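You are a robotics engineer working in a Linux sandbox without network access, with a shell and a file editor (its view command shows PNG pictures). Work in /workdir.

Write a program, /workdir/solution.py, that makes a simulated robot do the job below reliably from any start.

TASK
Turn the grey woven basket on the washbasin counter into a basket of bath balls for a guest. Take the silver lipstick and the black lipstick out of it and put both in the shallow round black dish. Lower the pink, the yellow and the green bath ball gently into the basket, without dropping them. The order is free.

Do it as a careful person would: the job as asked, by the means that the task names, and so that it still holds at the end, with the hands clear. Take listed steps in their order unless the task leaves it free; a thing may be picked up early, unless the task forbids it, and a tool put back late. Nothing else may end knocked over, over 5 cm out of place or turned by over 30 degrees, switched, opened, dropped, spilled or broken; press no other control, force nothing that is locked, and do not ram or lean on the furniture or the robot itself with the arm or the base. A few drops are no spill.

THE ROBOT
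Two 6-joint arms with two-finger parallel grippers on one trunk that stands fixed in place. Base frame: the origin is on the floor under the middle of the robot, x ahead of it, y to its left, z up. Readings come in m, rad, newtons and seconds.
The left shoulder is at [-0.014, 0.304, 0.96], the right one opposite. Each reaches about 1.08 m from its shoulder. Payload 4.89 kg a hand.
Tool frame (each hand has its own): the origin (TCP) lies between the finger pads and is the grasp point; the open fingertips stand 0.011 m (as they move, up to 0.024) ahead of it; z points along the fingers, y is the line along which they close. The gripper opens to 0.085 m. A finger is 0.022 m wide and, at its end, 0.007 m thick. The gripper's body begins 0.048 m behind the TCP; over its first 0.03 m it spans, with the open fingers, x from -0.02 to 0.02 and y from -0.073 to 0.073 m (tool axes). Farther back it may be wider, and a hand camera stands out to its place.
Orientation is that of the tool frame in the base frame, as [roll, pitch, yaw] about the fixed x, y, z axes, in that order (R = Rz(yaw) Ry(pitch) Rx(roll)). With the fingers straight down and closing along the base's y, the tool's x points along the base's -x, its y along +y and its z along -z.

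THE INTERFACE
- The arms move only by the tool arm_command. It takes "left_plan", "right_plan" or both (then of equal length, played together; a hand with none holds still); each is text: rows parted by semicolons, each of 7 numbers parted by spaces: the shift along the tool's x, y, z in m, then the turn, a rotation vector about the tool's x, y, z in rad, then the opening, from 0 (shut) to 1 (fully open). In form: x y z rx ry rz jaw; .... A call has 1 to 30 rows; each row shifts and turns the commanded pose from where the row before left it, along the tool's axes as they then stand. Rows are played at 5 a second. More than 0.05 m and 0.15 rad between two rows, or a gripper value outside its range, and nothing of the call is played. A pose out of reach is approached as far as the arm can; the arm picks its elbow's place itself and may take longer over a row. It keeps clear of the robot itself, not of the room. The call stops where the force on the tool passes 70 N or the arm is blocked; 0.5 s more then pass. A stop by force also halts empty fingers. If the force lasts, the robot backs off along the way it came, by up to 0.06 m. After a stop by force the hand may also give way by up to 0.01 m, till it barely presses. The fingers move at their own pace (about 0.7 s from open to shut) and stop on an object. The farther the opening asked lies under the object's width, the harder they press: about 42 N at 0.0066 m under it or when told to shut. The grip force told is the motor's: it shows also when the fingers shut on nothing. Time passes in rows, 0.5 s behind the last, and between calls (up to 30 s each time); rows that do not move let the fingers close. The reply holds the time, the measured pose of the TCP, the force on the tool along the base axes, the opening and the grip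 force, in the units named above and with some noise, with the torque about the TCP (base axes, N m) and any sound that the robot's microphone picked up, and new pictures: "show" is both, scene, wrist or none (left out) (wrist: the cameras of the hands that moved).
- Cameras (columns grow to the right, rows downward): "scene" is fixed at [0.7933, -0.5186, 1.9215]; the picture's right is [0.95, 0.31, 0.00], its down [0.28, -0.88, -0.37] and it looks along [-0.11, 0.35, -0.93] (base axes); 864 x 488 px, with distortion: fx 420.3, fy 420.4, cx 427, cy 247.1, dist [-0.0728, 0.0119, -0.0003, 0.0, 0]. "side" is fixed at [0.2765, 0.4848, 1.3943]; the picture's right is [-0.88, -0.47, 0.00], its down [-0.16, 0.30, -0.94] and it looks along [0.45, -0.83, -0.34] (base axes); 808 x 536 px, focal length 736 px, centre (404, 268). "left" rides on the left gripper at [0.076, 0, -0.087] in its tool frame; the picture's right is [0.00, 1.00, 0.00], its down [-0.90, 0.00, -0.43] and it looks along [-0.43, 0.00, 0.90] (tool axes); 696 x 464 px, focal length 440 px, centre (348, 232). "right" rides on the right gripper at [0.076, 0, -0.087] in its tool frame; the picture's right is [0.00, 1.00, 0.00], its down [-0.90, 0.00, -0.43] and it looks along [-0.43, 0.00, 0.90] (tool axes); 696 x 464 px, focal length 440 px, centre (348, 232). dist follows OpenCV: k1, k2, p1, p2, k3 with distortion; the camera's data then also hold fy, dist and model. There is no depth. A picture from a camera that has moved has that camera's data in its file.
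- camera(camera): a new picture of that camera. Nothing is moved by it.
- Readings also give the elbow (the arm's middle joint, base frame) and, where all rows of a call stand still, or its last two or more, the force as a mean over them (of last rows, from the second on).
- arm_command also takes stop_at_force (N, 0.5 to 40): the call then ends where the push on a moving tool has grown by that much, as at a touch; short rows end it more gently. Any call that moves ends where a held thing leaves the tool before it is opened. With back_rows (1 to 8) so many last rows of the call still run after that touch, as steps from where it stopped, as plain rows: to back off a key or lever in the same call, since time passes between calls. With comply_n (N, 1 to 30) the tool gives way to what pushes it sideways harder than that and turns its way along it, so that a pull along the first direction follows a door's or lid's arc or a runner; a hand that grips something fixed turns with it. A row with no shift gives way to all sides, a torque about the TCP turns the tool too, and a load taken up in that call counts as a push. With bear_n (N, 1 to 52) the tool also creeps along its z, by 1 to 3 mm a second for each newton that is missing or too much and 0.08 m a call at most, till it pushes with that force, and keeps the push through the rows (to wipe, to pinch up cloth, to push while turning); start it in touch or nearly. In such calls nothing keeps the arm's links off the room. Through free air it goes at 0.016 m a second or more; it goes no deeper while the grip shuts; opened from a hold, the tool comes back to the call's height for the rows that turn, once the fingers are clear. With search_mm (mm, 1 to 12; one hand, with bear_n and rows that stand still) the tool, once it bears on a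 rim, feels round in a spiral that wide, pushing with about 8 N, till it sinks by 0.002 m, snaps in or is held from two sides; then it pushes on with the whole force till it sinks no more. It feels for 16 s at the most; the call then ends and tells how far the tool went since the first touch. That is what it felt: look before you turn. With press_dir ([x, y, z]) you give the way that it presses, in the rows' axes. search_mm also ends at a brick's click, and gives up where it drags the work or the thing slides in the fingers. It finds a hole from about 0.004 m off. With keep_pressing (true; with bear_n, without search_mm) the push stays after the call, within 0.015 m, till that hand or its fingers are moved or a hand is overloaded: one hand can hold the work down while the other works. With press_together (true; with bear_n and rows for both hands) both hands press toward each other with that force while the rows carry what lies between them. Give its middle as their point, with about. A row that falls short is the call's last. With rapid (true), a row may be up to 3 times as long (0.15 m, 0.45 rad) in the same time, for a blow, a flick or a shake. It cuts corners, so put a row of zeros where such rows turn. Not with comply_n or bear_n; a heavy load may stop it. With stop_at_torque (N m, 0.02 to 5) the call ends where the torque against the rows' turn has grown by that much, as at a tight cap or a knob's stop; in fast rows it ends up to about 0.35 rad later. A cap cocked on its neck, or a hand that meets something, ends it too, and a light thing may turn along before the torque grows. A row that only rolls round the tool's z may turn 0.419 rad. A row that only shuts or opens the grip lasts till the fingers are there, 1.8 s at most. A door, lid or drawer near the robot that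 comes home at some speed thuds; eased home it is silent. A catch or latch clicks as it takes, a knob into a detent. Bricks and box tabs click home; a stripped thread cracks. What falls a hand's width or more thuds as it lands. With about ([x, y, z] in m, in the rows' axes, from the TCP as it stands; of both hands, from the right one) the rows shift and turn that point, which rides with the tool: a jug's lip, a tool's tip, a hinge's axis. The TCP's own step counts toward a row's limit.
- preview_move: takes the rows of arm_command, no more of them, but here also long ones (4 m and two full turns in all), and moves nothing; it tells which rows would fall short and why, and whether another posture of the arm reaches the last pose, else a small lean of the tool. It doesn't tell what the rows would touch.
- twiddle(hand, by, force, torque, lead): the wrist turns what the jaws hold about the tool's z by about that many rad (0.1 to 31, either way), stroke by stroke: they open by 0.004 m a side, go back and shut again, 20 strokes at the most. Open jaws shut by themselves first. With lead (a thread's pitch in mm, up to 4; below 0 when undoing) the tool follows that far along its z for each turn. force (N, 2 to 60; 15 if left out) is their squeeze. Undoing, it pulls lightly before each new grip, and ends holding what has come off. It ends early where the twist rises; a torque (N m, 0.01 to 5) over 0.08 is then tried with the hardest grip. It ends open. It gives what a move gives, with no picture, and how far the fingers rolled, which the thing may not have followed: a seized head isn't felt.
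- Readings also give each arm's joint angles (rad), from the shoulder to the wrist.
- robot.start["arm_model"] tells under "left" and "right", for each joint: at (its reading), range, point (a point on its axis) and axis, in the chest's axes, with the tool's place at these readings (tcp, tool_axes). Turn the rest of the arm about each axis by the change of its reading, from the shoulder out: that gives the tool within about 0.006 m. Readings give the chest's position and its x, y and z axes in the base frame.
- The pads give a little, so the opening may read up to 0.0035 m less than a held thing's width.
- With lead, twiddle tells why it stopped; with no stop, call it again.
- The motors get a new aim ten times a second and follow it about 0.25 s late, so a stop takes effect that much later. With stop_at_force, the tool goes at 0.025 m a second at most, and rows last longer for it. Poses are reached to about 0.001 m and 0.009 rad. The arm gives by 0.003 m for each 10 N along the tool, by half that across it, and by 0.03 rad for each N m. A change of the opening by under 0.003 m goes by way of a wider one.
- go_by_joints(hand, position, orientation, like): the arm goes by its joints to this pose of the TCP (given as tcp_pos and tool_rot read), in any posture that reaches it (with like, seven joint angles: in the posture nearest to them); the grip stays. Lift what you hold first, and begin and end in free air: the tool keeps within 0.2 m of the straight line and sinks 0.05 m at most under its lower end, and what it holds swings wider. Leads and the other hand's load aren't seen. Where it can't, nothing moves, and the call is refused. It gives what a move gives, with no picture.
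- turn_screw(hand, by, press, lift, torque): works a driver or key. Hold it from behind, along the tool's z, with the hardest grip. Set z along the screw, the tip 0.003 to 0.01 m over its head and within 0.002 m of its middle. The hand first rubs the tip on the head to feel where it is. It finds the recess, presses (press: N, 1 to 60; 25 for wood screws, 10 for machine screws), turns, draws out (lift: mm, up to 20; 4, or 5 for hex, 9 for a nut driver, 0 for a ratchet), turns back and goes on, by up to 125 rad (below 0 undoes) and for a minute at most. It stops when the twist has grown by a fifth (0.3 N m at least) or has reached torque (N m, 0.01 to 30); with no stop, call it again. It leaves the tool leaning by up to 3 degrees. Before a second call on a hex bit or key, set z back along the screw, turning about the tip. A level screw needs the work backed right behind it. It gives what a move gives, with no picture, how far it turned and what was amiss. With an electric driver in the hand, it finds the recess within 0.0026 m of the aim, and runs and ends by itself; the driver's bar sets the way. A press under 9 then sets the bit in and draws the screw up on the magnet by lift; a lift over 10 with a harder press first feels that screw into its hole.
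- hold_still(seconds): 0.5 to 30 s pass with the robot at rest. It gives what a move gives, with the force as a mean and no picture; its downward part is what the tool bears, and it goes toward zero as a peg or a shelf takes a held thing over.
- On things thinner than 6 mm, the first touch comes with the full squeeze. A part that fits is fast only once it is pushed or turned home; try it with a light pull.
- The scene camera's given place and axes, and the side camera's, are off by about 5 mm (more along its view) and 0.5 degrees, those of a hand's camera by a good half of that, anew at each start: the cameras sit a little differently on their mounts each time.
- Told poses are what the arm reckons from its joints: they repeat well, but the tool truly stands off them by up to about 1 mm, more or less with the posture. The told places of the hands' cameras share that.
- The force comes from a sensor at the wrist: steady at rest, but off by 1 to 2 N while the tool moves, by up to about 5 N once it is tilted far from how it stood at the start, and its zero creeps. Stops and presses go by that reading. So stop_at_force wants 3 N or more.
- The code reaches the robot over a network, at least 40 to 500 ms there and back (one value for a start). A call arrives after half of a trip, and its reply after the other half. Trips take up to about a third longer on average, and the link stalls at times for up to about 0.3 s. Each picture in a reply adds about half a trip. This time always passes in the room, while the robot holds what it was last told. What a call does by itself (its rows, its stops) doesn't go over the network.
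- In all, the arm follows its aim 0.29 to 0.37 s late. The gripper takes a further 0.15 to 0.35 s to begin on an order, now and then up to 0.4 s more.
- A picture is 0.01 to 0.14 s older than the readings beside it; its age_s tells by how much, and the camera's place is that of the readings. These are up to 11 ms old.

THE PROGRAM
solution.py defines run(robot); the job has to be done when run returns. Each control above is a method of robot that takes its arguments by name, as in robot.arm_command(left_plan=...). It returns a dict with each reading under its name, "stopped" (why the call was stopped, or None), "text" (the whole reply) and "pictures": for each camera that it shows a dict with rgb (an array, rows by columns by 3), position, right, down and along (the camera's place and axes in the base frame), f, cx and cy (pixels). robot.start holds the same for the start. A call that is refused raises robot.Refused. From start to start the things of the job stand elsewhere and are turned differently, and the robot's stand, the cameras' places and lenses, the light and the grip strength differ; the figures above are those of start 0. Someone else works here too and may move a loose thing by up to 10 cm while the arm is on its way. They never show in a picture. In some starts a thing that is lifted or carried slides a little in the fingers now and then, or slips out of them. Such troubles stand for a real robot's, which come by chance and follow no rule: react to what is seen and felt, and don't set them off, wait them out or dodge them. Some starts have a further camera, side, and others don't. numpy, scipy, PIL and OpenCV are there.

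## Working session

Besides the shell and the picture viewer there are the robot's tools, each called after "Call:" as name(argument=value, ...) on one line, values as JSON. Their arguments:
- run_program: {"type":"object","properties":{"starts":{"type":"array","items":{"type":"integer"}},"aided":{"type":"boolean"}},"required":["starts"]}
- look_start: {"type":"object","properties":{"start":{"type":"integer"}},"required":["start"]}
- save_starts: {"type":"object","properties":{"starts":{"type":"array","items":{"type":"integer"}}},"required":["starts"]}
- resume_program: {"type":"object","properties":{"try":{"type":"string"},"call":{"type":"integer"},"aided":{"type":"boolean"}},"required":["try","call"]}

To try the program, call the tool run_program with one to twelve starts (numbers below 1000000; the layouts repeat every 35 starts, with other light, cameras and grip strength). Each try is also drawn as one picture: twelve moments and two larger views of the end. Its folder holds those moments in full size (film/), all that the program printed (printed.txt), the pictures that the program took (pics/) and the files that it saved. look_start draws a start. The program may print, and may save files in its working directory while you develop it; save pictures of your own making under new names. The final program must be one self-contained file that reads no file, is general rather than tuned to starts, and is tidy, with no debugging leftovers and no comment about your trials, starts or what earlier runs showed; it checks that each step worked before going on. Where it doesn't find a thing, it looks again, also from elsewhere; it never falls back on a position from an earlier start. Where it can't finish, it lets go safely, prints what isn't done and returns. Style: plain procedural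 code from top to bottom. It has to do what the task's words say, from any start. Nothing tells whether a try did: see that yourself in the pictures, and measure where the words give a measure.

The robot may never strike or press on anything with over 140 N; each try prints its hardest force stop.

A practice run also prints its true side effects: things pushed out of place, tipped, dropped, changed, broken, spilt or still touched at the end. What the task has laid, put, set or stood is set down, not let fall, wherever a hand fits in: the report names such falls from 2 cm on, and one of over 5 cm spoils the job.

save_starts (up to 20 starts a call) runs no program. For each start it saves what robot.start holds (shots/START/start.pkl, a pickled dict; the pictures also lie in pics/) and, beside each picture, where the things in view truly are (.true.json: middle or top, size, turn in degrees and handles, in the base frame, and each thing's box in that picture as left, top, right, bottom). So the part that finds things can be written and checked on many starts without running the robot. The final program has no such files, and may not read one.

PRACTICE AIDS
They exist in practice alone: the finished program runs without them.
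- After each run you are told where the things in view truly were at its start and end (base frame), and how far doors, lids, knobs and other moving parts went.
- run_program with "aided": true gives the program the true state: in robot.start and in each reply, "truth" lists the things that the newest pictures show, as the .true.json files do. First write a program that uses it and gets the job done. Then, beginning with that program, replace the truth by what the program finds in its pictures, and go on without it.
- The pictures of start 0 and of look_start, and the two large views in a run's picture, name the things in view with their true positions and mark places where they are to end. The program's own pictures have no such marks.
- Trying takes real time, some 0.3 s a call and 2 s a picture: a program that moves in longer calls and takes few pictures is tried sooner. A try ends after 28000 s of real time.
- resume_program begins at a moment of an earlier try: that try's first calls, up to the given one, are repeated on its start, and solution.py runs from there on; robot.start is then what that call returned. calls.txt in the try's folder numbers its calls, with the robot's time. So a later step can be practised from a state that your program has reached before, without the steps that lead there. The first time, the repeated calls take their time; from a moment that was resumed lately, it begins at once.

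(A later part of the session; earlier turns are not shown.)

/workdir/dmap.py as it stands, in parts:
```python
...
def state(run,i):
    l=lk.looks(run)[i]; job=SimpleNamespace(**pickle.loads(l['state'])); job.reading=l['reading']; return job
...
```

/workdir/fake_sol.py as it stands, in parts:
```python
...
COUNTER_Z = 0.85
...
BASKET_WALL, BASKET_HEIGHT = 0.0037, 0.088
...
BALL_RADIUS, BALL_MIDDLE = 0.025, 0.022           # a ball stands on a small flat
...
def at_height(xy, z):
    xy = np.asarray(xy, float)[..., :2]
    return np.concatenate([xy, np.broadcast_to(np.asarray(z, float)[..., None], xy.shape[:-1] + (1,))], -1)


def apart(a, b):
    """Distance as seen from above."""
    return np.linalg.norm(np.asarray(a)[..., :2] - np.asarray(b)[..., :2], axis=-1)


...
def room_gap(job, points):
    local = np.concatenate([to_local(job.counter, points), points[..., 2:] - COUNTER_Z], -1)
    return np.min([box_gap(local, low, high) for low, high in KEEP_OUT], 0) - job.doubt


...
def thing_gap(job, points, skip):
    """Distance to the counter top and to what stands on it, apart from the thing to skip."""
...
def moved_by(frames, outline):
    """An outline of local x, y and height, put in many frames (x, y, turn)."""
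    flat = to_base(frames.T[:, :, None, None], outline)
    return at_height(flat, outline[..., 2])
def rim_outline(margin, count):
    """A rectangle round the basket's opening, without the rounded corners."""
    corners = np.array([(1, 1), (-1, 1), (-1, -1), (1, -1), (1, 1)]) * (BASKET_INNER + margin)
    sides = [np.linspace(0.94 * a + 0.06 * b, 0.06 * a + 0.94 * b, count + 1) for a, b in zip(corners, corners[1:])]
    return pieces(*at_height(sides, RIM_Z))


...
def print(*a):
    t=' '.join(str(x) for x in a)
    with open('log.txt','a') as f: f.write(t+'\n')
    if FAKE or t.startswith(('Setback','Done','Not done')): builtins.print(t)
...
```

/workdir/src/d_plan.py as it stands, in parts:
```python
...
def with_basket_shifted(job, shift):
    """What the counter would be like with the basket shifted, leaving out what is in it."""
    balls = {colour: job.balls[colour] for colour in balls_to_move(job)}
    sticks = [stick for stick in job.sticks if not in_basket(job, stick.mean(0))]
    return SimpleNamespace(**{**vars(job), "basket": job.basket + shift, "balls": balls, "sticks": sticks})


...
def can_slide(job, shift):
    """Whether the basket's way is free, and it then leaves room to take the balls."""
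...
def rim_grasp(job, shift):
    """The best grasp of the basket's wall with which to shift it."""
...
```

```bash
cd /workdir && cat src/z_log.py build.sh && cat fake.py | head -120 && ls runs/031_start3528
```

```text
import pickle, time, builtins
def print(*a):
    t=' '.join(str(x) for x in a)
    with open('log.txt','a') as f: f.write(t+'\n')
    if FAKE or t.startswith(('Setback','Done','Not done')): builtins.print(t)
class Logged:
    def __init__(s, robot): s.r=robot; s.start=robot.start; s.Refused=robot.Refused; s.n=0; s.log=[]; s.job=None; s.t0=time.process_time()
    def note(s,name,r,kw):
        s.n+=1; j=s.job; h=j.hand if j else 'right'
        if name=='camera':
            p=r['pictures'][kw['camera']]; q=dict(p); q['rgb']=cv2.imencode('.png',p['rgb'])[1]
            s.log.append(dict(call=s.n,camera=kw['camera'],picture=q,truth=r.get('truth'),reading={k:v for k,v in j.reading.items() if k not in('pictures','truth')},
                 state=pickle.dumps({k:getattr(j,k) for k in vars(j) if k not in('robot','reading')})))
            if not FAKE: pickle.dump(s.log,open('looks.pkl','wb'))
            print('#%d camera %s'%(s.n,kw['camera'])); return r
        extra=[l for l in r['text'].split('\n') if not l.startswith(('left_','right_','chest','clock','right joints','left joints'))]
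        if VERBOSE or extra: print('#%d t%.1f cpu%.0f'%(s.n,r['clock'],time.process_time()-s.t0),name[:4],h[0],np.round(r[h+'_tcp_pos'],4).tolist(),np.degrees(r[h+'_tool_rot']).round().tolist(),'F',r[h+'_contact_force'],'w',r[h+'_opening'],[e[:110] for e in extra] or '')
        return r
    def arm_command(s,**kw): return s.note('arm',s.r.arm_command(**kw),kw)
    def hold_still(s,**kw): return s.note('hold',s.r.hold_still(**kw),kw)
    def camera(s,**kw): return s.note('camera',s.r.camera(**kw),kw)
VERBOSE=True; FAKE=False
_begin=begin
def begin(robot):
    w=Logged(robot); job=_begin(w); w.job=job
    if not FAKE: pickle.dump(robot.start,open('start.pkl','wb'))
    return job
def _trace(name):
    f=globals()[name]
    def g(job,*a,**k):
        t=time.process_time()
        if name not in PLANS: print('==',name,*[getattr(x,'__name__','') for x in a])
        r=f(job,*a,**k)
        if name in PLANS and r is not None:
            ang=np.degrees(Rotation.from_matrix(r.turn).as_euler('ZXY' )); b=job.basket
            lean=np.degrees(np.arccos(-r.turn[2,2]*.999999))
            print('   ',name,r.hand,r.place.round(4),'lean %.0f cost %.2f'%(lean,r.cost),'lift %.1f'%(r.lift*1000) if hasattr(r,'lift') else '','fc %.1f'%r.forecast if hasattr(r,'forecast') else '','%.1fs'%(time.process_time()-t))
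        return r
    g.__name__=name; globals()[name]=g
_ps=plan_shift
def plan_shift(job):
    t=time.process_time(); g=_ps(job); print('    freedom %d'%np.exp(freedom(job,np.zeros(3))+1e-9),'' if g is None else 'shift %s -> %d'%(to_local((0,0,job.counter[2]),g).round(3),np.exp(freedom(job,g)+1e-9)),'%.0fs'%(time.process_time()-t)); return g
PLANS=('plan_stick','plan_ball','plan_push','basket_place')
for _n in PLANS+('survey','pick_up','put_stick','put_ball','make_room','shift_basket','recover'): _trace(_n)
_look=look
def look(job):
    t=time.process_time(); _look(job); T=job.robot.log[-1]['truth'] or []; msg=[]
    place=job.aim[job.hand][0]
    for x in T:
        n=x.get('name',x.get('kind','')); c=np.array(x.get('centre',[0,0,0]))
        if 'woven basket' in n and job.basket is not None: msg.append('bk %.0f'%(1e3*apart(job.basket,c)))
        if 'ring dish' in n and job.dish is not None: msg.append('di %.0f'%(1e3*apart(job.dish,c)))
        if 'fizzer' in n and not (job.load and np.linalg.norm(c-place)<.04): msg.append('b %.0f'%min([999]+[1e3*apart(o,c) for o in job.balls.values()]))
        if 'lipstick' in n and not (job.load and np.linalg.norm(c-place)<.06): msg.append('s %.0f'%min([999]+[1e3*apart(o.mean(0),c) for o in job.sticks]))
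    print('    saw[%d]'%(len(job.robot.log)-1),' '.join(msg),'posts',len(job.posts),'MISSING %s'%missing(job) if missing(job) else '','doubt' if job.doubt else '','%.1fs'%(time.process_time()-t))
#!/bin/bash
# build.sh final | log | aided
cd /workdir/src
case "$1" in
 aided) cat a_head.py c_robot.py d_plan.py e_task.py z_table.py z_aided.py z_log.py;;
 log) cat a_head.py b1_match.py b2_shapes.py b3_see.py c_robot.py d_plan.py e_task.py z_log.py;;
 drop) cat a_head.py b1_match.py b2_shapes.py b3_see.py c_robot.py d_plan.py e_task.py z_log.py z_drop.py;;
 *) cat a_head.py b1_match.py b2_shapes.py b3_see.py c_robot.py d_plan.py e_task.py;;
esac > ../${2:-solution.py}
import sys, time, numpy as np, tl, io, contextlib, traceback
from scipy.spatial.transform import Rotation as Rot
import fake_sol as S
S.FAKE=True
class Fake:
    class Refused(Exception): pass
    def __init__(s,n):
        s.start=tl.load(n); s.T=[dict(t,centre=np.array(t['centre'])) for t in tl.truth(n) if t['name'] in('bath fizzer','lipstick','ring dish','woven basket')]
        b=[t for t in s.T if t['name']=='woven basket'][0]; s.T=[t for t in s.T if t['name']!='lipstick']
        for q in ((.042,-.02),(.011,.024)): s.T.append(dict(name='lipstick',centre=S.at_height(S.to_base([*b['centre'][:2],np.radians(b['yaw'])],q),.887),size=[.02,.02,.067],tilt=0))
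        s.start['truth']=s.truth(); s.pose={h:S.measured_pose(s.start,h) for h in('left','right')}; s.w={h:.085 for h in s.pose}; s.held=None; s.rim=False; s.t=0; s.falls=[]; s.hands=set()
    def truth(s): return [dict(t,centre=list(t['centre'])) for t in s.T]
    def reply(s,stop=None):
        r=dict(stopped=stop,text='',clock=s.t)
        for h,(p,R) in s.pose.items():
            r[h+'_tcp_pos']=p; r[h+'_tool_rot']=Rot.from_matrix(R).as_euler('xyz'); r[h+'_opening']=s.w[h]; r[h+'_contact_force']=0
        return r
    def hold_still(s,seconds): return s.reply()
    def camera(s,camera):
        p,R=s.pose[camera]
        return dict(truth=s.truth(),pictures={camera:dict(rgb=np.zeros((2,2,3),np.uint8),position=p+R@[.076,0,-.087],right=R[:,1],down=R@[-.9,0,-.43],along=R@[-.43,0,.9],f=440,cx=348,cy=232)})
    def arm_command(s,left_plan=None,right_plan=None,stop_at_force=None,show=None):
        h='left' if left_plan else 'right'; rows=[list(map(float,r.split())) for r in (left_plan or right_plan).split(';')]; s.hands.add(h)
        assert len(rows)<=30
        for r in rows:
            assert np.linalg.norm(r[:3])<=.05 and np.linalg.norm(r[3:6])<=.15,r
            p,R=s.pose[h]; d=R@r[:3]; p=p+d; R=R@Rot.from_rotvec(r[3:6]).as_matrix(); s.pose[h]=(p,R); s.t+=.2; w=r[6]*.085
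            b=[t for t in s.T if t['name']=='woven basket'][0]; fr=[*b['centre'][:2],np.radians(b['yaw'])]; tip=p+R[:,2]*.022
            if w==0 and s.held is None and (s.rim or s.w[h]>0 and tip[2]<.935 and abs(np.max(np.abs(S.to_local(fr,tip))-S.BASKET_INNER)-.002)<.004):
                s.rim=True; s.w[h]=.003; Q=R@Rot.from_rotvec(r[3:6]).as_matrix().T; Q=R@Q.T
                for t in s.T:
                    if t is b or np.all(np.abs(S.to_local(fr,t['centre']))<S.BASKET_INNER): z=t['centre'][2]; t['centre']=p+Q@(t['centre']-(p-d)); t['centre'][2]=z
                b['yaw']+=np.degrees(np.arctan2(Q[1,0],Q[0,0])); continue
            s.rim=False
            if s.held is None:
                near=[t for t in s.T if t['name'] in('bath fizzer','lipstick') and np.linalg.norm(t['centre']+[0,0,.028*(t['name']=='lipstick')]-(p+R[:,2]*.015))<.016]
                if w==0 and s.w[h]>0 and near: s.held=(near[0],(near[0]['centre']-p)@R); s.w[h]=near[0]['size'][0]; s.base=near[0]['centre'][2]+(.004 if near[0]['name']!='lipstick' else .001)
                else: s.w[h]=w
                if w==0 and s.held is None:
                    tip=p+R[:,2]*.022
                    for t in s.T:
                        if t['name']=='bath fizzer' and abs(d[2])<1e-4 and np.linalg.norm(t['centre']-tip)<.036 and d@(t['centre']-tip)>0: t['centre']=t['centre']+d*[1,1,0]
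            if s.held is not None:
                t,o=s.held; t['centre']=p+R@o
                if w>0: s.falls.append(round((t['centre'][2]-s.base)*1000)); t['centre'][2]=s.base; s.held=None; s.w[h]=w
                elif stop_at_force and d[2]<0 and t['centre'][2]<s.base: 
                    s.pose[h]=(p+[0,0,s.base-t['centre'][2]],R); return s.reply('touch')
        s.t+=.5
        return s.reply()
if __name__=='__main__':
    S.VERBOSE=False
    for n in map(int,sys.argv[1:]):
        f=Fake(n); t=time.time(); out=io.StringIO()
        with contextlib.redirect_stdout(out):
            try: S.run(f)
            except Exception: traceback.print_exc(file=out)
        open('/tmp/fake_%d.txt'%n,'w').write(out.getvalue()); L=out.getvalue().strip().split('\n')
        print(n,'cpu %.0f sim %.0f'%(time.time()-t,f.t),f.hands,'falls',f.falls,[l[9:] for l in L if l.startswith('Setback')][:3],L[-1][:150],flush=True)
calls.txt
film
film.png
log.txt
looks.pkl
pics
printed.txt
solution.py
start.pkl
```

```bash
cd /workdir; for r in 1008 3563 3633 3668; do echo == $r; grep -B9 "no clear pose to slide" runs/031_start$r/log.txt | grep -E "saw|freedom|Setback" | cut -c1-120; done
```

```text
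== 1008
    saw[16] s 1 di 0 s 1 b 2 bk 1 b 2 b 1 s 1 s 1 posts 1   0.3s
    freedom 8 shift [ 0.012 -0.012] -> 18 3s
    saw[17] s 1 di 0 s 1 b 1 bk 1 b 1 b 1 s 1 s 1 posts 1   0.4s
Setback: no clear pose to slide the basket
    saw[18] s 1 di 1 s 1 b 1 bk 1 b 0 b 1 s 1 s 1 posts 1   0.3s
    freedom 10 shift [ 0.012 -0.012] -> 18 3s
    saw[19] s 1 di 1 s 1 b 1 bk 1 b 1 b 1 s 1 s 1 posts 1   0.4s
Setback: no clear pose to slide the basket
== 3563
    saw[2] s 0 di 2 s 0 b 1 bk 1 b 1 b 1 s 0 s 0 posts 2   0.3s
    freedom 4 shift [-0.024 -0.012] -> 10 5s
    saw[3] s 2 di 2 s 0 b 1 bk 1 b 2 b 1 s 0 s 2 posts 2   0.3s
Setback: no clear pose to slide the basket
    saw[35] s 1 di 4 s 1 b 1 bk 1 b 1 b 2 s 1 s 1 posts 2   0.3s
    freedom 118 shift [-0.072 -0.025] -> 396 11s
    saw[36] s 1 di 4 s 1 b 1 bk 0 b 2 b 1 s 1 s 1 posts 2   0.3s
Setback: no clear pose to slide the basket
== 3633
    saw[2] s 1 di 7 s 1 b 2 bk 1 b 1 b 1 s 1 s 1 posts 4   0.3s
    freedom 4 shift [-0.024 -0.012] -> 10 5s
    saw[3] s 1 di 7 s 1 b 1 bk 1 b 1 b 1 s 1 s 1 posts 4   0.3s
Setback: no clear pose to slide the basket
== 3668
    saw[2] s 3 di 5 s 3 b 1 bk 4 b 2 b 2 s 3 s 3 posts 2   0.3s
    freedom 4 shift [-0.012 -0.012] -> 8 5s
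    saw[3] s 2 di 5 s 3 b 1 bk 30 b 1 b 2 s 3 s 2 posts 2   1.1s
Setback: no clear pose to slide the basket
```

```bash
cd /workdir && cat > r1.py <<'E'
from dmap import *
np.set_printoptions(precision=4,suppress=True,linewidth=200)
for run,i,sh in (('1008',17,(.012,-.012)),('1008',19,(.012,-.012)),('3563',3,(-.024,-.012)),('3563',36,(-.072,-.024)),('3633',3,(-.024,-.012)),('3668',3,(-.012,-.012))):
  for k in (i,i+1):
    job=state('031_start'+run,k); shift=np.r_[sh,0]
    after = with_basket_shifted(job, shift)
    frames = np.linspace(job.basket, after.basket, 6)
    walls = at_height(moved_by(frames, rim_outline(BASKET_WALL, 12))[:, :, 0], COUNTER_Z + 0.015)
    g=[thing_gap(after, walls, after.basket), room_gap(job, walls)]+[apart(walls, ball) - BALL_RADIUS - 0.01 for ball in after.balls.values()]
    gaps=np.min(g,0); m=(gaps[1:]-np.minimum(gaps[0]-.001,.003)).min()
    print(run,k,job.basket,can_slide(job,shift),'margin %.4f'%m,rim_grasp(job,shift).cost,np.array([x.min() for x in g]))
E
python r1.py
```

```text
1008 17 [0.7758 0.25   1.5743] True margin 0.0000 1.048551048417719 [0.003  0.0773 0.0034 0.0182 0.0709]
1008 18 [0.7759 0.2496 1.5758] False margin -0.0002 inf [0.0028 0.0776 0.0033 0.0185 0.0703]
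1008 19 [0.7749 0.2499 1.5833] True margin 0.0003 1.2991713909496663 [0.0033 0.077  0.0183 0.0702 0.0035]
1008 20 [0.7753 0.2496 1.5818] False margin -0.0001 inf [0.0029 0.0773 0.0707 0.0037 0.0177]
3563 3 [0.7996 0.2606 1.579 ] True margin 0.0002 1.0493428773111617 [0.0119 0.0674 0.0032 0.0195 0.0725]
3563 4 [0.7992 0.26   1.5752] False margin -0.0005 inf [0.0113 0.0682 0.0025 0.0197 0.0715]
3563 36 [0.7295 0.2235 1.6055] True margin 0.0001 0.3511861396565884 [-0.002   0.1041  0.0573]
3563 37 [0.7303 0.2232 1.607 ] False margin -0.0000 inf [-0.0025  0.1044  0.0578]
3633 3 [0.7996 0.2606 1.5689] True margin 0.0000 1.0493491606285428 [0.0114 0.0681 0.003  0.0732 0.0199]
3633 4 [0.7992 0.2609 1.5689] False margin -0.0002 inf [0.0117 0.0678 0.0028 0.0196 0.0723]
3668 3 [0.7968 0.262  1.577 ] True margin 0.0084 1.0491104242552942 [0.0114 0.0678 0.0129 0.0307 0.079 ]
3668 4 [0.8    0.2898 1.5789] False margin -0.0091 inf [-0.0113  0.0399  0.0265  0.0307  0.0693]
```

```bash
cd /workdir && grep -n "stations" src/*.py; cat src/b3_see.py
```

```text
src/b3_see.py:324:    if not job.stations and sticks_in_basket(job):
src/b3_see.py:325:        job.stations = [job.basket]
src/d_plan.py:384:    return apart(basket, job.stations[0]) if job.stations else 0.0
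src/d_plan.py:421:        for station in job.stations:
src/e_task.py:185:    """Slide the basket by its wall. Its stations are noted, so that it can be taken back the same way."""
src/e_task.py:195:    stations, job.basket = job.stations or [job.basket], job.basket + made
src/e_task.py:196:    earlier = np.flatnonzero(apart(stations, job.basket) < 0.008)
src/e_task.py:197:    job.stations = stations[:earlier[0] + 1] if len(earlier) else stations + [job.basket]
src/e_task.py:254:        doubt=0.025, basket=None, stations=[], dish=None, posts=[], post_votes=None, balls={}, sticks=[], sightings=[])
src/z_aided.py:63:    if not job.stations and sticks_in_basket(job): job.stations=[job.basket]


# ---------------------------------------------------------------- finding things

def pixel_size(view, z):
    """The width that a pixel covers at height z, about the middle of the picture."""
    return (view.position[2] - z) / max(-view.axes[2, 2], 0.5) / view.focal


def ground_spots(job, view, z, spacing):
    """The places at height z over the free part of the counter that every so many pixels show."""
    rows, columns = np.nonzero(view.seen[::spacing, ::spacing])
    spots = (spacing * (columns + 1j * rows) - view.centre) / view.focal
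    rays = unit(np.c_[spots.real, spots.imag, np.ones(len(spots))] @ view.axes.T)
    rays = rays[rays[:, 2] < -0.6]
    places = view.position + rays * (z - view.position[2]) / rays[:, 2:]
    on_counter = np.all(to_local(job.counter, places) > np.negative(COUNTER_SIZE), -1) & (basin_gap(job, places) > 0)
    return places[on_counter & (room_gap(job, places) > 0)]


def past_basket(job, view, points):
    """Whether the camera sees points past the walls of the basket."""
    if job.basket is None:
        return np.ones(points.shape[:-1], bool)
    to_rim = np.maximum(RIM_Z - points[..., 2:], 0) / (view.position[2] - points[..., 2:]) * (view.position - points)
    inside = [in_basket(job, points + share * to_rim) for share in (0, 0.5, 1)]
    return (inside[0] == inside[1]) & (inside[0] == inside[2])


def colours_at(view, points):
    """The colours at those points that are in view, as logarithms and against the colour of the counter."""
    spots = pixels(view, points)
    return sample(view.colour, spots)[(sample(view.seen, spots) > 0) & view.open_to(points)] - view.white


def share_of(tests):
    return np.sum(tests) / (len(tests) + 1)


def can_miss(job, view, point):
    """Whether a thing that does not show at this point counts as gone: it would be seen from well above.

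    After repeated setbacks only a survey decides that, so that one poor view cannot block the job.
    """
    sight = view.position - point
    return (job.surveying or len(job.failed_poses) < 2) and 0.72 * np.linalg.norm(sight) < sight[2] < 0.5


def hide(view, points):
    spots = pixels(view, points).ravel()
    hull = cv2.convexHull(np.c_[spots.real, spots.imag].astype(np.int32))
    cv2.fillConvexPoly(view.seen, hull, 0)
    cv2.polylines(view.seen, [hull], True, 0, 9)


def camera_mounting(reading, hand):
    """How far a hand's camera is shifted and rolled from its told place, from where it sees the open fingers."""
    place, turn = measured_pose(reading, hand)
    view = read_view(reading["pictures"][hand])
    outline = (place + pad_outline() @ turn.T - view.position) @ view.axes
    view.position, view.axes = np.zeros(3), np.eye(3)
    shifts = np.arange(-8, 9) * 0.0012
    pads = fit(view, lambda poses: moved_by(poses, outline) + poses[:, 3, None, None, None] * UP,
               combinations(shifts, shifts, [-0.008, 0, 0.008], shifts), [0.0012, 0.0012, 0.006, 0.0012], 4, keep=8)[0]
    return pads.pose if pads.score > 0.5 else np.zeros(4)


def find_counter(view):
    """The counter's frame from a picture of the room, or None: first the basin within reach, then the edges."""
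    outline, pixel = counter_outline(), 0.012 * view.focal / (view.position[2] - COUNTER_Z)
    seeds = combinations(np.arange(0, 1.2, 0.012), np.arange(-1.2, 1.2, 0.012), headings(12)[:6])
    basins = fit(view, lambda poses: moved_by(poses, outline[:64:2]), seeds[apart(seeds, (0, 0)) < 1.15],
                 [0.012, 0.012, 0.3], pixel, keep=8)
    seeds = [(*basin.pose[:2], np.arctan2(basin.pose[1], basin.pose[0]) + turn)
             for basin in basins for turn in np.radians(np.arange(-90, 90, 2))]
    best = fit(view, lambda poses: moved_by(poses, outline), seeds, [0.008, 0.008, 0.02], 0.7 * pixel, keep=10)[0]
    if best.score > 0.45 and best.share > 0.2:
        return np.r_[to_base(best.pose, np.negative(BASIN_MIDDLE)), best.pose[2]]
    return None


def see_counter(job, view):
    """Correct the counter's frame, which the fixed cameras give only roughly."""
    outline, shifts = counter_outline(), np.arange(-8, 9) * 0.005
    seeds = np.r_[to_base(job.counter, BASIN_MIDDLE), job.counter[2]] + combinations(shifts, shifts, 1.5 * shifts)
    best = fit(view, lambda poses: moved_by(poses, outline), seeds, [0.004, 0.004, 0.008],
               0.005 / pixel_size(view, COUNTER_Z), keep=8)[0]
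    if best.score > 0.42 and best.share > 0.15:
        job.counter, job.doubt = np.r_[to_base(best.pose, np.negative(BASIN_MIDDLE)), best.pose[2]], 0.0


def weakest_side(view, frame, slack):
    """The score of the basket's weakest side in view, where each may be off by the slack, and whether all show."""
    frames = frame + slack * combinations([-1, 0, 1], [-1, 0, 1], [0])
    scores, shares = match(view, basket_outlines(view, frames).reshape(-1, 4, 12, 2, 3), 3)
    return np.min(scores.max(0), where=shares.min(0) > 0.5, initial=1), shares.min() > 0.25


def basket_near(view, frame):
    """The best fit of the basket near a frame."""
    shifts = np.arange(-2, 3) * 0.003
    best = fit(view, lambda poses: basket_outlines(view, poses), frame + combinations(shifts, shifts, [0]),
               [0.001, 0.001, 0.015], 0.001 / pixel_size(view, RIM_Z), keep=9, pull=0.001, anchor=frame)[0]
    best.weakest, best.whole = weakest_side(view, best.pose, 0.0)
    return best


def see_basket(job, view):
    def convincing(best):
        inside = colours_at(view, moved_by(best.pose[None], rim_outline(-0.004, 8))[0, :, 0])
        complete = best.share > 0.8 and best.weakest > 0.35 or best.share > 0.65 and best.weakest > 0.65
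        return complete and best.score > 0.38 and share_of(inside[:, 0] < 0) > 0.55 and not in_dish(job, best.pose)

    if job.basket is not None:
        best = basket_near(view, job.basket)
        if best.share > 0.55 and best.score > 0.33 and best.weakest > 0.3:
            trust = 1.0 if best.whole or apart(best.pose, job.basket) > 0.006 else 0.4
            job.basket = job.basket + trust * (best.pose - job.basket)
        elif best.share > 0.5 and can_miss(job, view, at_height(job.basket, RIM_Z)):
            if best.score < 0.25 or weakest_side(view, best.pose, 0.0015)[0] < 0.32:
                job.basket = None
    if job.basket is None:
        size, outline = 5 * pixel_size(view, RIM_Z), rim_outline(BASKET_WALL / 2, 5)
        seeds = [(x, y, turn) for x, y, _ in ground_spots(job, view, RIM_Z, 10) for turn in headings(60)[:30]]
        rough = fit(view, lambda poses: moved_by(poses, outline), seeds, [size, size, 0.05], 8,
                    keep=6, least_share=0.75)
        found = sorted((basket_near(view, each.pose) for each in rough), key=lambda best: -best.score)
        job.basket = next((best.pose for best in found if convincing(best)), None)


def see_dish(job, view):
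    def dark(best, share=0.5):
        inside = colours_at(view, at_height(best.pose[:2] + (DISH_RADIUS - 0.009) * ring(32), rim))
        return share_of(inside[:, 1] < -0.5) > share

    def shape(poses):
        return pieces(at_height(poses[:, None, :2] + circle(DISH_RADIUS, 48), rim))

    rim = COUNTER_Z + DISH_HEIGHT
    size = pixel_size(view, rim)
    if job.dish is not None:
        best = fit(view, shape, job.dish, [0.002, 0.002], 0.002 / size, past=True)[0]
        if best.score > 0.48 and best.share > 0.5 and dark(best):
            job.dish = best.pose
        elif best.share > 0.5 and can_miss(job, view, at_height(job.dish, rim)):
            if best.score < 0.36 or not dark(best, 0.25):
                job.dish = None
    if job.dish is None:
        job.post_votes = np.zeros((2, len(POST_PLACES)))
        seeds = ground_spots(job, view, rim, 5)[:, :2]
        found = fit(view, shape, seeds, [5 * size] * 2, 5, keep=4, past=True, least_share=0.5)
        job.dish = next((best.pose for best in found if best.score > 0.52 and best.share > 0.5 and dark(best)), None)
    if job.dish is not None:
        see_post(job, view)


def see_post(job, view):
    """Add up, for each place round the dish's rim, how much it looks like the foot of a dark upright post."""
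    feet = at_height(job.dish + POST_PLACES, COUNTER_Z + DISH_HEIGHT + 0.005)
    tops = at_height(feet, COUNTER_Z + POST_HEIGHT - 0.005)
    score, share = match(view, pieces(*rod_sides(view, feet, tops, POST_RADIUS, 12)), 3, past=True)
    light = np.array([share_of(colours_at(view, line)[:, 1] > -0.2) for line in np.linspace(feet, tops, 12, axis=1)])
    weight = share * np.minimum(np.abs(pixels(view, tops) - pixels(view, feet)), 120)
    job.post_votes += weight * (score - light), weight
    belief = (job.post_votes[0] + 20) / (job.post_votes[1] + 40)
    job.posts = list(job.dish + POST_PLACES[belief > belief.max() - 0.1])


def tint_misfits(colours):
    """How unlike each of the balls these colours are; under 1 is a match. Shade makes a colour warmer."""
    tints = -np.diff(colours, axis=-1)[..., None, :] - list(BALL_TINTS.values())
    return np.hypot(tints @ (0.88, -0.47) / 0.055, (tints @ (0.47, 0.88) - 0.05) / 0.15)


def ball_misfits(view, centre):
    """How unlike each of the balls a place looks. A ball is lighter than its surroundings; glare has no tint."""
    rings = [sphere_rims(view, centre[None], share * BALL_RADIUS)[0] for share in (0.3, 0.6, 0.85, 1.25)]
    face, around = colours_at(view, np.vstack(rings[:3])), colours_at(view, rings[3])
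    if len(face) < 30 or share_of(around[:, 1] < np.percentile(face[:, 1], 70) - 0.15) < 0.4:
        return np.full(len(COLOURS), 9.0)
    face = face[(face[:, 1] > -0.9) & (face[:, 1] > np.percentile(face[:, 1], 70) - 0.5)]
    tinted = face[np.max(face + view.white, -1) < GLARE]
    if len(tinted) > 10:
        return np.median(tint_misfits(tinted), 0)
    return np.full(len(COLOURS), 0.9 if len(face) > 20 else 9.0)


def see_balls(job, view):
    def shape(poses):
        return ball_outlines(view, poses)

    level = COUNTER_Z + BALL_MIDDLE
    spots, size = ground_spots(job, view, level + 0.003, 5), 5 * pixel_size(view, level)
    colours = sample(view.colour, pixels(view, spots))
    tinted = (tint_misfits(colours - view.white).min(-1) < 1) & (colours[:, 1] > view.white[1] - 0.5)
    spots = spots[tinted | (colours.max(-1) > GLARE)]
    seeds = np.vstack([spots + height * unit(view.position - spots) for height in (0, 0.012, 0.03)])
    found = fit(view, shape, seeds, [size, size, 0.003], 5, keep=10, past=True, least_share=0.4)
    found = [best for best in found if best.score > 0.5]
    shifts = combinations(np.arange(-4, 5) * 0.002, np.arange(-4, 5) * 0.002, [0, 0.006])
    for ball in job.balls.values():
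        near = fit(view, shape, ball + shifts, [0.002, 0.002, 0.002], 5, past=True, pull=0.001, anchor=ball)
        found += [best for best in near if best.score > 0.33]
    centres, costs = [], []
    for best in sorted(found, key=lambda each: -each.score):
        misfits = ball_misfits(view, best.pose)
        alone = all(np.linalg.norm(best.pose - centre) > 0.035 for centre in centres)
        if best.share > 0.45 and alone and misfits.min() < 1 and -0.02 < best.pose[2] - level < 0.07:
            centres.append(best.pose)
            costs.append([misfit - 0.5 * (name in job.balls and apart(best.pose, job.balls[name]) < 0.015)
                          + 9 * bool(job.load and job.load.colour == name) for name, misfit in zip(COLOURS, misfits)])
    for name, ball in list(job.balls.items()):
        in_view = match(view, shape(ball[None]), 1, past=True)[1][0] > 0.75
        if in_view and can_miss(job, view, ball) and ball_misfits(view, ball).min() > 1.3:
            del job.balls[name]
    for row, column in zip(*linear_sum_assignment(np.minimum(np.reshape(costs, (-1, len(COLOURS))), 2))):
        if costs[row][column] < 1.2:
            centre = centres[row]
            rest = FLOOR_Z + BALL_MIDDLE if in_basket(job, centre) else level
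            if centre[2] < rest + 0.008 or not in_basket(job, centre):
                centre = centre + (rest - centre[2]) * (centre - view.position) / (centre - view.position)[2]
            job.balls = {name: ball for name, ball in job.balls.items() if apart(ball, centre) > 0.015}
            job.balls[COLOURS[column]] = centre


def is_gold(colours):
    return colours[:, 0] - colours[:, 2] > 0.5


def golden(view, stick):
    """The share of a lipstick's base that shows gold."""
    axis = unit(stick[1] - stick[0])
    base = discs(stick[0] + np.linspace(0.003, 0.028, 12)[:, None] * axis, np.tile(axis, (12, 1)), STICK_RADIUS, 24)
    return share_of(is_gold(colours_at(view, base.reshape(-1, 3))))


def upright_sticks(job, view):
    """Fits of a standing lipstick. A weak fit gains from one at the same place that was seen from elsewhere."""
    def sticks(tops):
        return tops[:, None] - np.array([STICK_LENGTH * UP, 0 * UP])

    size = 4 * pixel_size(view, STICK_TOP_Z)
    found = fit(view, lambda poses: stick_outlines(view, sticks(poses)), ground_spots(job, view, STICK_TOP_Z, 4),
                [size, size, 0], 4, keep=8, past=True, least_share=0.6)
    for best in found:
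        best.stick, sight = sticks(best.pose[None])[0], unit(view.position - best.pose)
        best.score += 0.2 * min(golden(view, best.stick) / 0.05, 1)
        if best.score > 0.52 and best.share > 0.6:
            if any(apart(top, best.pose) < 0.004 and sight @ way < 0.988 for top, way in job.sightings):
                best.score += 0.22
            job.sightings.append((best.pose, sight))
    return found


def fallen_sticks(job, view):
    """Fits of a lying lipstick, with its base where the picture shows gold."""
    def sticks(poses):
        axes = at_height(np.c_[np.cos(poses[:, 2]), np.sin(poses[:, 2])], 0)
        ground = np.where(in_basket(job, poses) | in_dish(job, poses), FLOOR_Z, COUNTER_Z)
        bases = at_height(poses, ground + STICK_RADIUS)
        return bases[:, None] + np.array([[-0.014], [STICK_LENGTH - 0.014]]) * axes[:, None]

    spots = ground_spots(job, view, COUNTER_Z + 2 * STICK_RADIUS, 3)
    spots = spots[is_gold(sample(view.colour, pixels(view, spots)) - view.white)]
    spots = np.unique(np.round(spots / 0.004), axis=0) * 0.004
    seeds = [(x, y, heading) for x, y, _ in spots for heading in headings(48)]
    found = fit(view, lambda poses: fallen_outlines(view, sticks(poses)), seeds, [0.002, 0.002, 0.06],
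                0.003 / pixel_size(view, COUNTER_Z), keep=8, past=True, least_share=0.6)
    for best in found:
        best.stick = sticks(best.pose[None])[0]
        best.score += 0.45 * golden(view, best.stick) - 0.05
    return found


def see_sticks(job, view):
    def good(found):
        found = sorted(found, key=lambda best: -best.score)
        return [best.stick for best in found if best.score > 0.74 and best.share > 0.6]

    def touching(a, b):
        return rod_gap(np.linspace(*a, 5), *b).min() < 0.016

    wanted = "lipstick" in missing(job) or not all(map(stands, job.sticks))
    fallen, kept = good(fallen_sticks(job, view)) if wanted else [], []
    for stick in job.sticks:
        best = fit(view, lambda poses: stick_outlines(view, stick + poses[:, None]), np.zeros(3), [0.002, 0.002, 0],
                   0.002 / pixel_size(view, STICK_TOP_Z), past=True)[0]
        if not stands(stick) and (anew := [each for each in fallen if touching(each, stick)]):
            kept.append(anew[0])
        elif best.score > 0.52 and best.share > 0.6:
            kept.append(stick + best.pose)
        elif best.score > 0.38 or best.share < 0.8 or golden(view, stick) > 0.5 or not can_miss(job, view, stick[1]):
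            kept.append(stick)
    job.sticks = kept
    for stick in fallen + good(upright_sticks(job, view)) if "lipstick" in missing(job) else []:
        if "lipstick" in missing(job) and not any(touching(stick, other) for other in job.sticks):
            job.sticks.append(stick)
    if "lipstick" not in missing(job):
        job.sightings = []


def look(job):
    """Take a picture with the working hand, and bring what is known of the things up to date."""
    view = read_view(job.robot.camera(camera=job.hand)["pictures"][job.hand], job.mountings[job.hand])
    place, turn = measured_pose(job.reading, job.hand)
    width = job.reading[job.hand + "_opening"]
    finger = finger_points(round(width, 3))
    pad = combinations([-0.011, 0.011], [width / 2], [tip_ahead(width), -0.035])
    for side in (1, -1):
        hide(view, place + np.vstack([finger[finger[:, 1] > 0], pad]) * (1, side, 1) @ turn.T)
    if job.load:
        hide(view, sphere_rims(view, place + job.load.spheres[:, :3] @ turn.T, job.load.spheres[0, 3] + 0.004))
    if job.doubt:
        see_counter(job, view)
    view.open_to = lambda points: past_basket(job, view, points)
    ground = ground_spots(job, view, COUNTER_Z, 8)
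    colours = sample(view.colour, pixels(view, ground[view.open_to(ground)]))
    if len(colours) > 150:
        job.whites[job.hand].append(np.percentile(colours, 60, axis=0))
    whites = np.array(job.whites[job.hand] or [np.percentile(view.colour, 60, axis=(0, 1))])
    view.white = np.median(whites - whites[:, 1:2], 0) + whites[-1, 1]
    for see in (see_basket, see_dish, see_balls, see_sticks):
        see(job, view)
    if not job.stations and sticks_in_basket(job):
        job.stations = [job.basket]


def first_look(job):
    """Calibrate the hand cameras and find the counter, with any camera that shows it."""
    job.mountings = {hand: camera_mounting(job.robot.start, hand) for hand in job.arms}
    for camera in 2 * [name for name in ("scene", "side", "right", "left") if name in job.robot.start["pictures"]]:
        job.counter = find_counter(read_view(job.robot.camera(camera=camera)["pictures"][camera]))
        if job.counter is not None:
            return
```

```bash
cd /workdir && awk '/== make_room/{c++} c>=1 && c<=5' runs/031_start3668/log.txt | cut -c1-170 | head -120
```

```text
== make_room 
#111 t206.7 cpu44 arm l [0.7473, 0.1892, 1.0412] [180.0, -30.0, 75.0] F [-0.1, 0.9, -1.1] w 0.0 
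#112 t208.0 cpu44 arm l [0.771, 0.283, 0.9831] [173.0, -36.0, 96.0] F [0.0, 1.6, -0.6] w 0.0 
#113 camera left
    saw[23] s 1 di 2 s 2 b 1 bk 1 b 2 b 1 s 1 s 2 posts 1   0.4s
    plan_push left [0.7708 0.2829 0.9254] lean 36 cost 29.90   1.2s
#114 t210.6 cpu46 arm l [0.7711, 0.2829, 0.983] [173.0, -36.0, 96.0] F [0.3, 1.3, -0.9] w 0.0 
#115 t213.4 cpu46 arm l [0.771, 0.2821, 0.9294] [173.0, -36.0, 96.0] F [0.5, 1.2, -1.0] w 0.0 
#116 t214.7 cpu46 arm l [0.7709, 0.2822, 0.9253] [173.0, -36.0, 96.0] F [0.3, 1.3, -0.8] w 0.0 
#117 t220.2 cpu46 arm l [0.7345, 0.2237, 0.9277] [173.0, -36.0, 96.0] F [1.0, 2.2, -0.7] w 0.0 
#118 t221.0 cpu46 arm l [0.7352, 0.2253, 0.927] [173.0, -36.0, 96.0] F [0.8, 1.5, -0.4] w 0.0 
#119 t222.5 cpu46 arm l [0.7352, 0.225, 0.957] [173.0, -36.0, 96.0] F [-0.2, 1.4, -1.4] w 0.0 
#120 t223.5 cpu46 arm l [0.7354, 0.2251, 0.9833] [173.0, -36.0, 96.0] F [0.1, 1.6, -0.8] w 0.0 
#121 t225.0 cpu46 arm l [0.7479, 0.2086, 1.0312] [165.0, -14.0, 109.0] F [-0.5, 1.1, -1.1] w 0.0 
#122 camera left
    saw[24] s 2 di 6 s 2 b 1 bk 18 b 0 b 1 s 2 s 2 posts 2   0.4s
    freedom 18  3s
    plan_push left [0.7681 0.2686 0.9169] lean 25 cost 25.12   0.4s
== make_room 
#123 t230.4 cpu49 arm l [0.7677, 0.2693, 0.9834] [-171.0, -24.0, 74.0] F [0.2, 0.9, -0.7] w 0.0 
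#124 camera left
    saw[25] s 2 di 6 s 2 b 1 bk 18 b 0 b 1 s 2 s 2 posts 2   0.3s
    plan_push left [0.7681 0.2686 0.9169] lean 25 cost 24.23   0.3s
#125 t232.0 cpu50 arm l [0.7681, 0.2689, 0.9826] [-171.0, -24.0, 74.0] F [0.2, 1.0, -0.6] w 0.0 
#126 t235.3 cpu50 arm l [0.7686, 0.2684, 0.9212] [-171.0, -24.0, 74.0] F [-0.8, 1.0, 0.7] w 0.0 
#127 t236.4 cpu50 arm l [0.7687, 0.2685, 0.9206] [-171.0, -24.0, 74.0] F [0.2, 1.2, -0.2] w 0.0 ['stopped in row 3 (left hand): the force on the tool changed by as much a
== recover 
Setback: the fingers met something in the basket
#128 t238.0 cpu50 hold l [0.7687, 0.2684, 0.9208] [-171.0, -24.0, 74.0] F [-0.2, 1.0, -0.3] w 0.0 
#129 t239.4 cpu50 arm l [0.7688, 0.2685, 0.9507] [-171.0, -24.0, 74.0] F [0.0, 1.7, -0.7] w 0.0 
#130 t240.5 cpu50 arm l [0.769, 0.2685, 0.9835] [-171.0, -24.0, 74.0] F [0.0, 1.2, -1.1] w 0.0 
== survey
#131 t241.8 cpu50 arm l [0.7688, 0.2686, 1.0835] [-171.0, -24.0, 74.0] F [-0.2, 1.3, -0.9] w 0.0 
#132 t243.7 cpu50 arm l [0.7859, 0.2404, 1.1854] [-180.0, -15.0, 45.0] F [-1.0, 0.6, -0.8] w 0.0 
#133 camera left
    saw[26] s 2 di 2 s 2 b 1 bk 7 b 0 b 1 s 2 s 2 posts 2   0.3s
    freedom 39  3s
    plan_push left [0.77   0.2678 0.9169] lean 25 cost 27.37   0.5s
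== make_room 
#134 t254.2 cpu54 arm l [0.7705, 0.2669, 1.0852] [169.0, 22.0, -115.0] F [-0.2, 1.1, -0.4] w 0.0 
#135 t255.3 cpu54 arm l [0.7701, 0.2682, 1.0825] [171.0, 24.0, -108.0] F [-0.1, 1.0, -0.5] w 0.0 
#136 t256.6 cpu54 arm l [0.7697, 0.2674, 0.9822] [171.0, 24.0, -109.0] F [0.5, 1.3, -0.4] w 0.0 
#137 camera left
    saw[27] s 2 di 2 s 2 b 1 bk 7 b 0 b 1 s 2 s 2 posts 2   0.3s
    plan_push left [0.7708 0.2679 0.9169] lean 25 cost 26.22   0.4s
#138 t258.3 cpu54 arm l [0.7708, 0.2683, 0.9825] [171.0, 24.0, -109.0] F [-0.2, 1.5, -1.0] w 0.0 
#139 t261.6 cpu54 arm l [0.7716, 0.268, 0.9214] [171.0, 24.0, -109.0] F [-0.2, 1.0, 0.6] w 0.0 
#140 t262.8 cpu54 arm l [0.7717, 0.2679, 0.921] [171.0, 24.0, -109.0] F [0.4, 1.1, -0.3] w 0.0 ['stopped in row 3 (left hand): the force on the tool changed by as much as
== recover 
Setback: the fingers met something in the basket
#141 t264.3 cpu54 hold l [0.7717, 0.2678, 0.9211] [171.0, 24.0, -109.0] F [0.0, 1.3, -0.5] w 0.0 
#142 t265.8 cpu54 arm l [0.7717, 0.2676, 0.9513] [171.0, 24.0, -109.0] F [0.3, 1.2, -0.9] w 0.0 
#143 t266.8 cpu54 arm l [0.7721, 0.2685, 0.9832] [171.0, 24.0, -109.0] F [0.3, 1.4, -0.6] w 0.0 
== survey
#144 t273.1 cpu55 arm l [0.7472, 0.1637, 1.1689] [-180.0, -30.0, 60.0] F [0.1, 1.1, -1.0] w 0.0 
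#145 camera left
    saw[28] s 1 di 3 s 2 b 0 bk 4 b 2 b 0 s 1 s 2 posts 2   0.3s
    freedom 42  3s
    plan_push left [0.771  0.2672 0.9169] lean 25 cost 27.89   0.4s
== make_room 
#146 t278.9 cpu58 arm l [0.7702, 0.2666, 0.9826] [-171.0, -23.0, 70.0] F [0.3, 1.4, -0.2] w 0.0 
#147 camera left
    saw[29] s 1 di 3 s 2 b 1 bk 4 b 1 b 0 s 1 s 2 posts 2   0.3s
    plan_push left [0.771  0.2672 0.9169] lean 25 cost 27.08   0.5s
#148 t280.6 cpu59 arm l [0.7707, 0.267, 0.9827] [-171.0, -23.0, 70.0] F [0.2, 1.2, -0.7] w 0.0 
#149 t283.9 cpu59 arm l [0.7714, 0.2667, 0.9216] [-171.0, -24.0, 70.0] F [-0.1, 1.3, -0.5] w 0.0 
#150 t285.3 cpu59 arm l [0.7716, 0.2675, 0.9198] [-171.0, -23.0, 70.0] F [-0.2, 1.3, 0.0] w 0.0 ['stopped in row 3 (left hand): the force on the tool changed by as much a
== recover 
Setback: the fingers met something in the basket
#151 t286.8 cpu59 hold l [0.7716, 0.2674, 0.9198] [-171.0, -23.0, 70.0] F [-0.2, 1.5, -0.1] w 0.0 
#152 t288.3 cpu59 arm l [0.7715, 0.2675, 0.9499] [-171.0, -23.0, 70.0] F [0.0, 1.4, -1.0] w 0.0 
#153 t289.3 cpu59 arm l [0.7714, 0.2675, 0.9826] [-171.0, -23.0, 70.0] F [0.0, 1.2, -0.8] w 0.0 
== survey
#154 t290.9 cpu59 arm l [0.7558, 0.2134, 1.0482] [-157.0, -36.0, 46.0] F [0.5, 1.7, -0.7] w 0.0 
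#155 t293.1 cpu59 arm l [0.698, 0.2252, 1.1692] [-180.0, -30.0, 15.0] F [-1.0, 0.3, -1.0] w 0.0 
#156 camera left
    saw[30] s 2 di 3 s 2 b 0 bk 3 b 1 b 1 s 2 s 2 posts 2   0.4s
    freedom 43  3s
    plan_push left [0.7696 0.2656 0.9226] lean 25 cost 25.41   1.2s
== make_room 
#157 t299.0 cpu64 arm l [0.7236, 0.2178, 1.121] [175.0, -28.0, 37.0] F [-1.2, 0.3, -0.4] w 0.0 
#158 t305.6 cpu64 arm l [0.7664, 0.2626, 0.9907] [169.0, 22.0, -123.0] F [-0.1, 0.8, -0.3] w 0.0 
#159 t306.7 cpu64 arm l [0.7691, 0.2652, 0.9826] [173.0, 24.0, -109.0] F [0.0, 1.6, -0.3] w 0.0 
#160 camera left
    saw[31] s 2 di 3 s 2 b 1 bk 3 b 1 b 1 s 2 s 2 posts 2   0.4s
    plan_push left [0.7705 0.2658 0.9226] lean 25 cost 23.94   1.2s
#161 t309.2 cpu65 arm l [0.7701, 0.2662, 0.9824] [173.0, 24.0, -109.0] F [0.0, 1.0, -0.6] w 0.0 
#162 t312.3 cpu65 arm l [0.7705, 0.2662, 0.9268] [173.0, 24.0, -109.0] F [0.1, 0.9, -0.3] w 0.0 
#163 t313.6 cpu65 arm l [0.7706, 0.2661, 0.9225] [173.0, 24.0, -109.0] F [0.0, 1.2, -0.5] w 0.0 
#164 t318.0 cpu65 arm l [0.7414, 0.2209, 0.9228] [173.0, 24.0, -109.0] F [0.8, 2.0, 0.2] w 0.0 
#165 t318.9 cpu65 arm l [0.7427, 0.2224, 0.9227] [173.0, 24.0, -109.0] F [0.2, 1.4, -0.4] w 0.0 
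#166 t320.4 cpu65 arm l [0.7426, 0.2225, 0.9524] [173.0, 24.0, -109.0] F [0.3, 1.4, -0.9] w 0.0 
#167 t321.4 cpu65 arm l [0.7421, 0.2227, 0.9836] [173.0, 24.0, -109.0] F [0.4, 1.2, -0.7] w 0.0 
#168 t326.9 cpu65 arm l [0.7543, 0.1809, 1.0203] [-180.0, -30.0, 90.0] F [0.3, 1.5, -0.9] w 0.0 
#169 camera left
    saw[32] s 2 di 3 s 2 b 1 bk 5 b 1 b 2 s 2 s 2 posts 2   0.4s
    freedom 52  2s
    plan_push right [0.7583 0.2244 0.9169] lean 25 cost 21.94   0.5s
```

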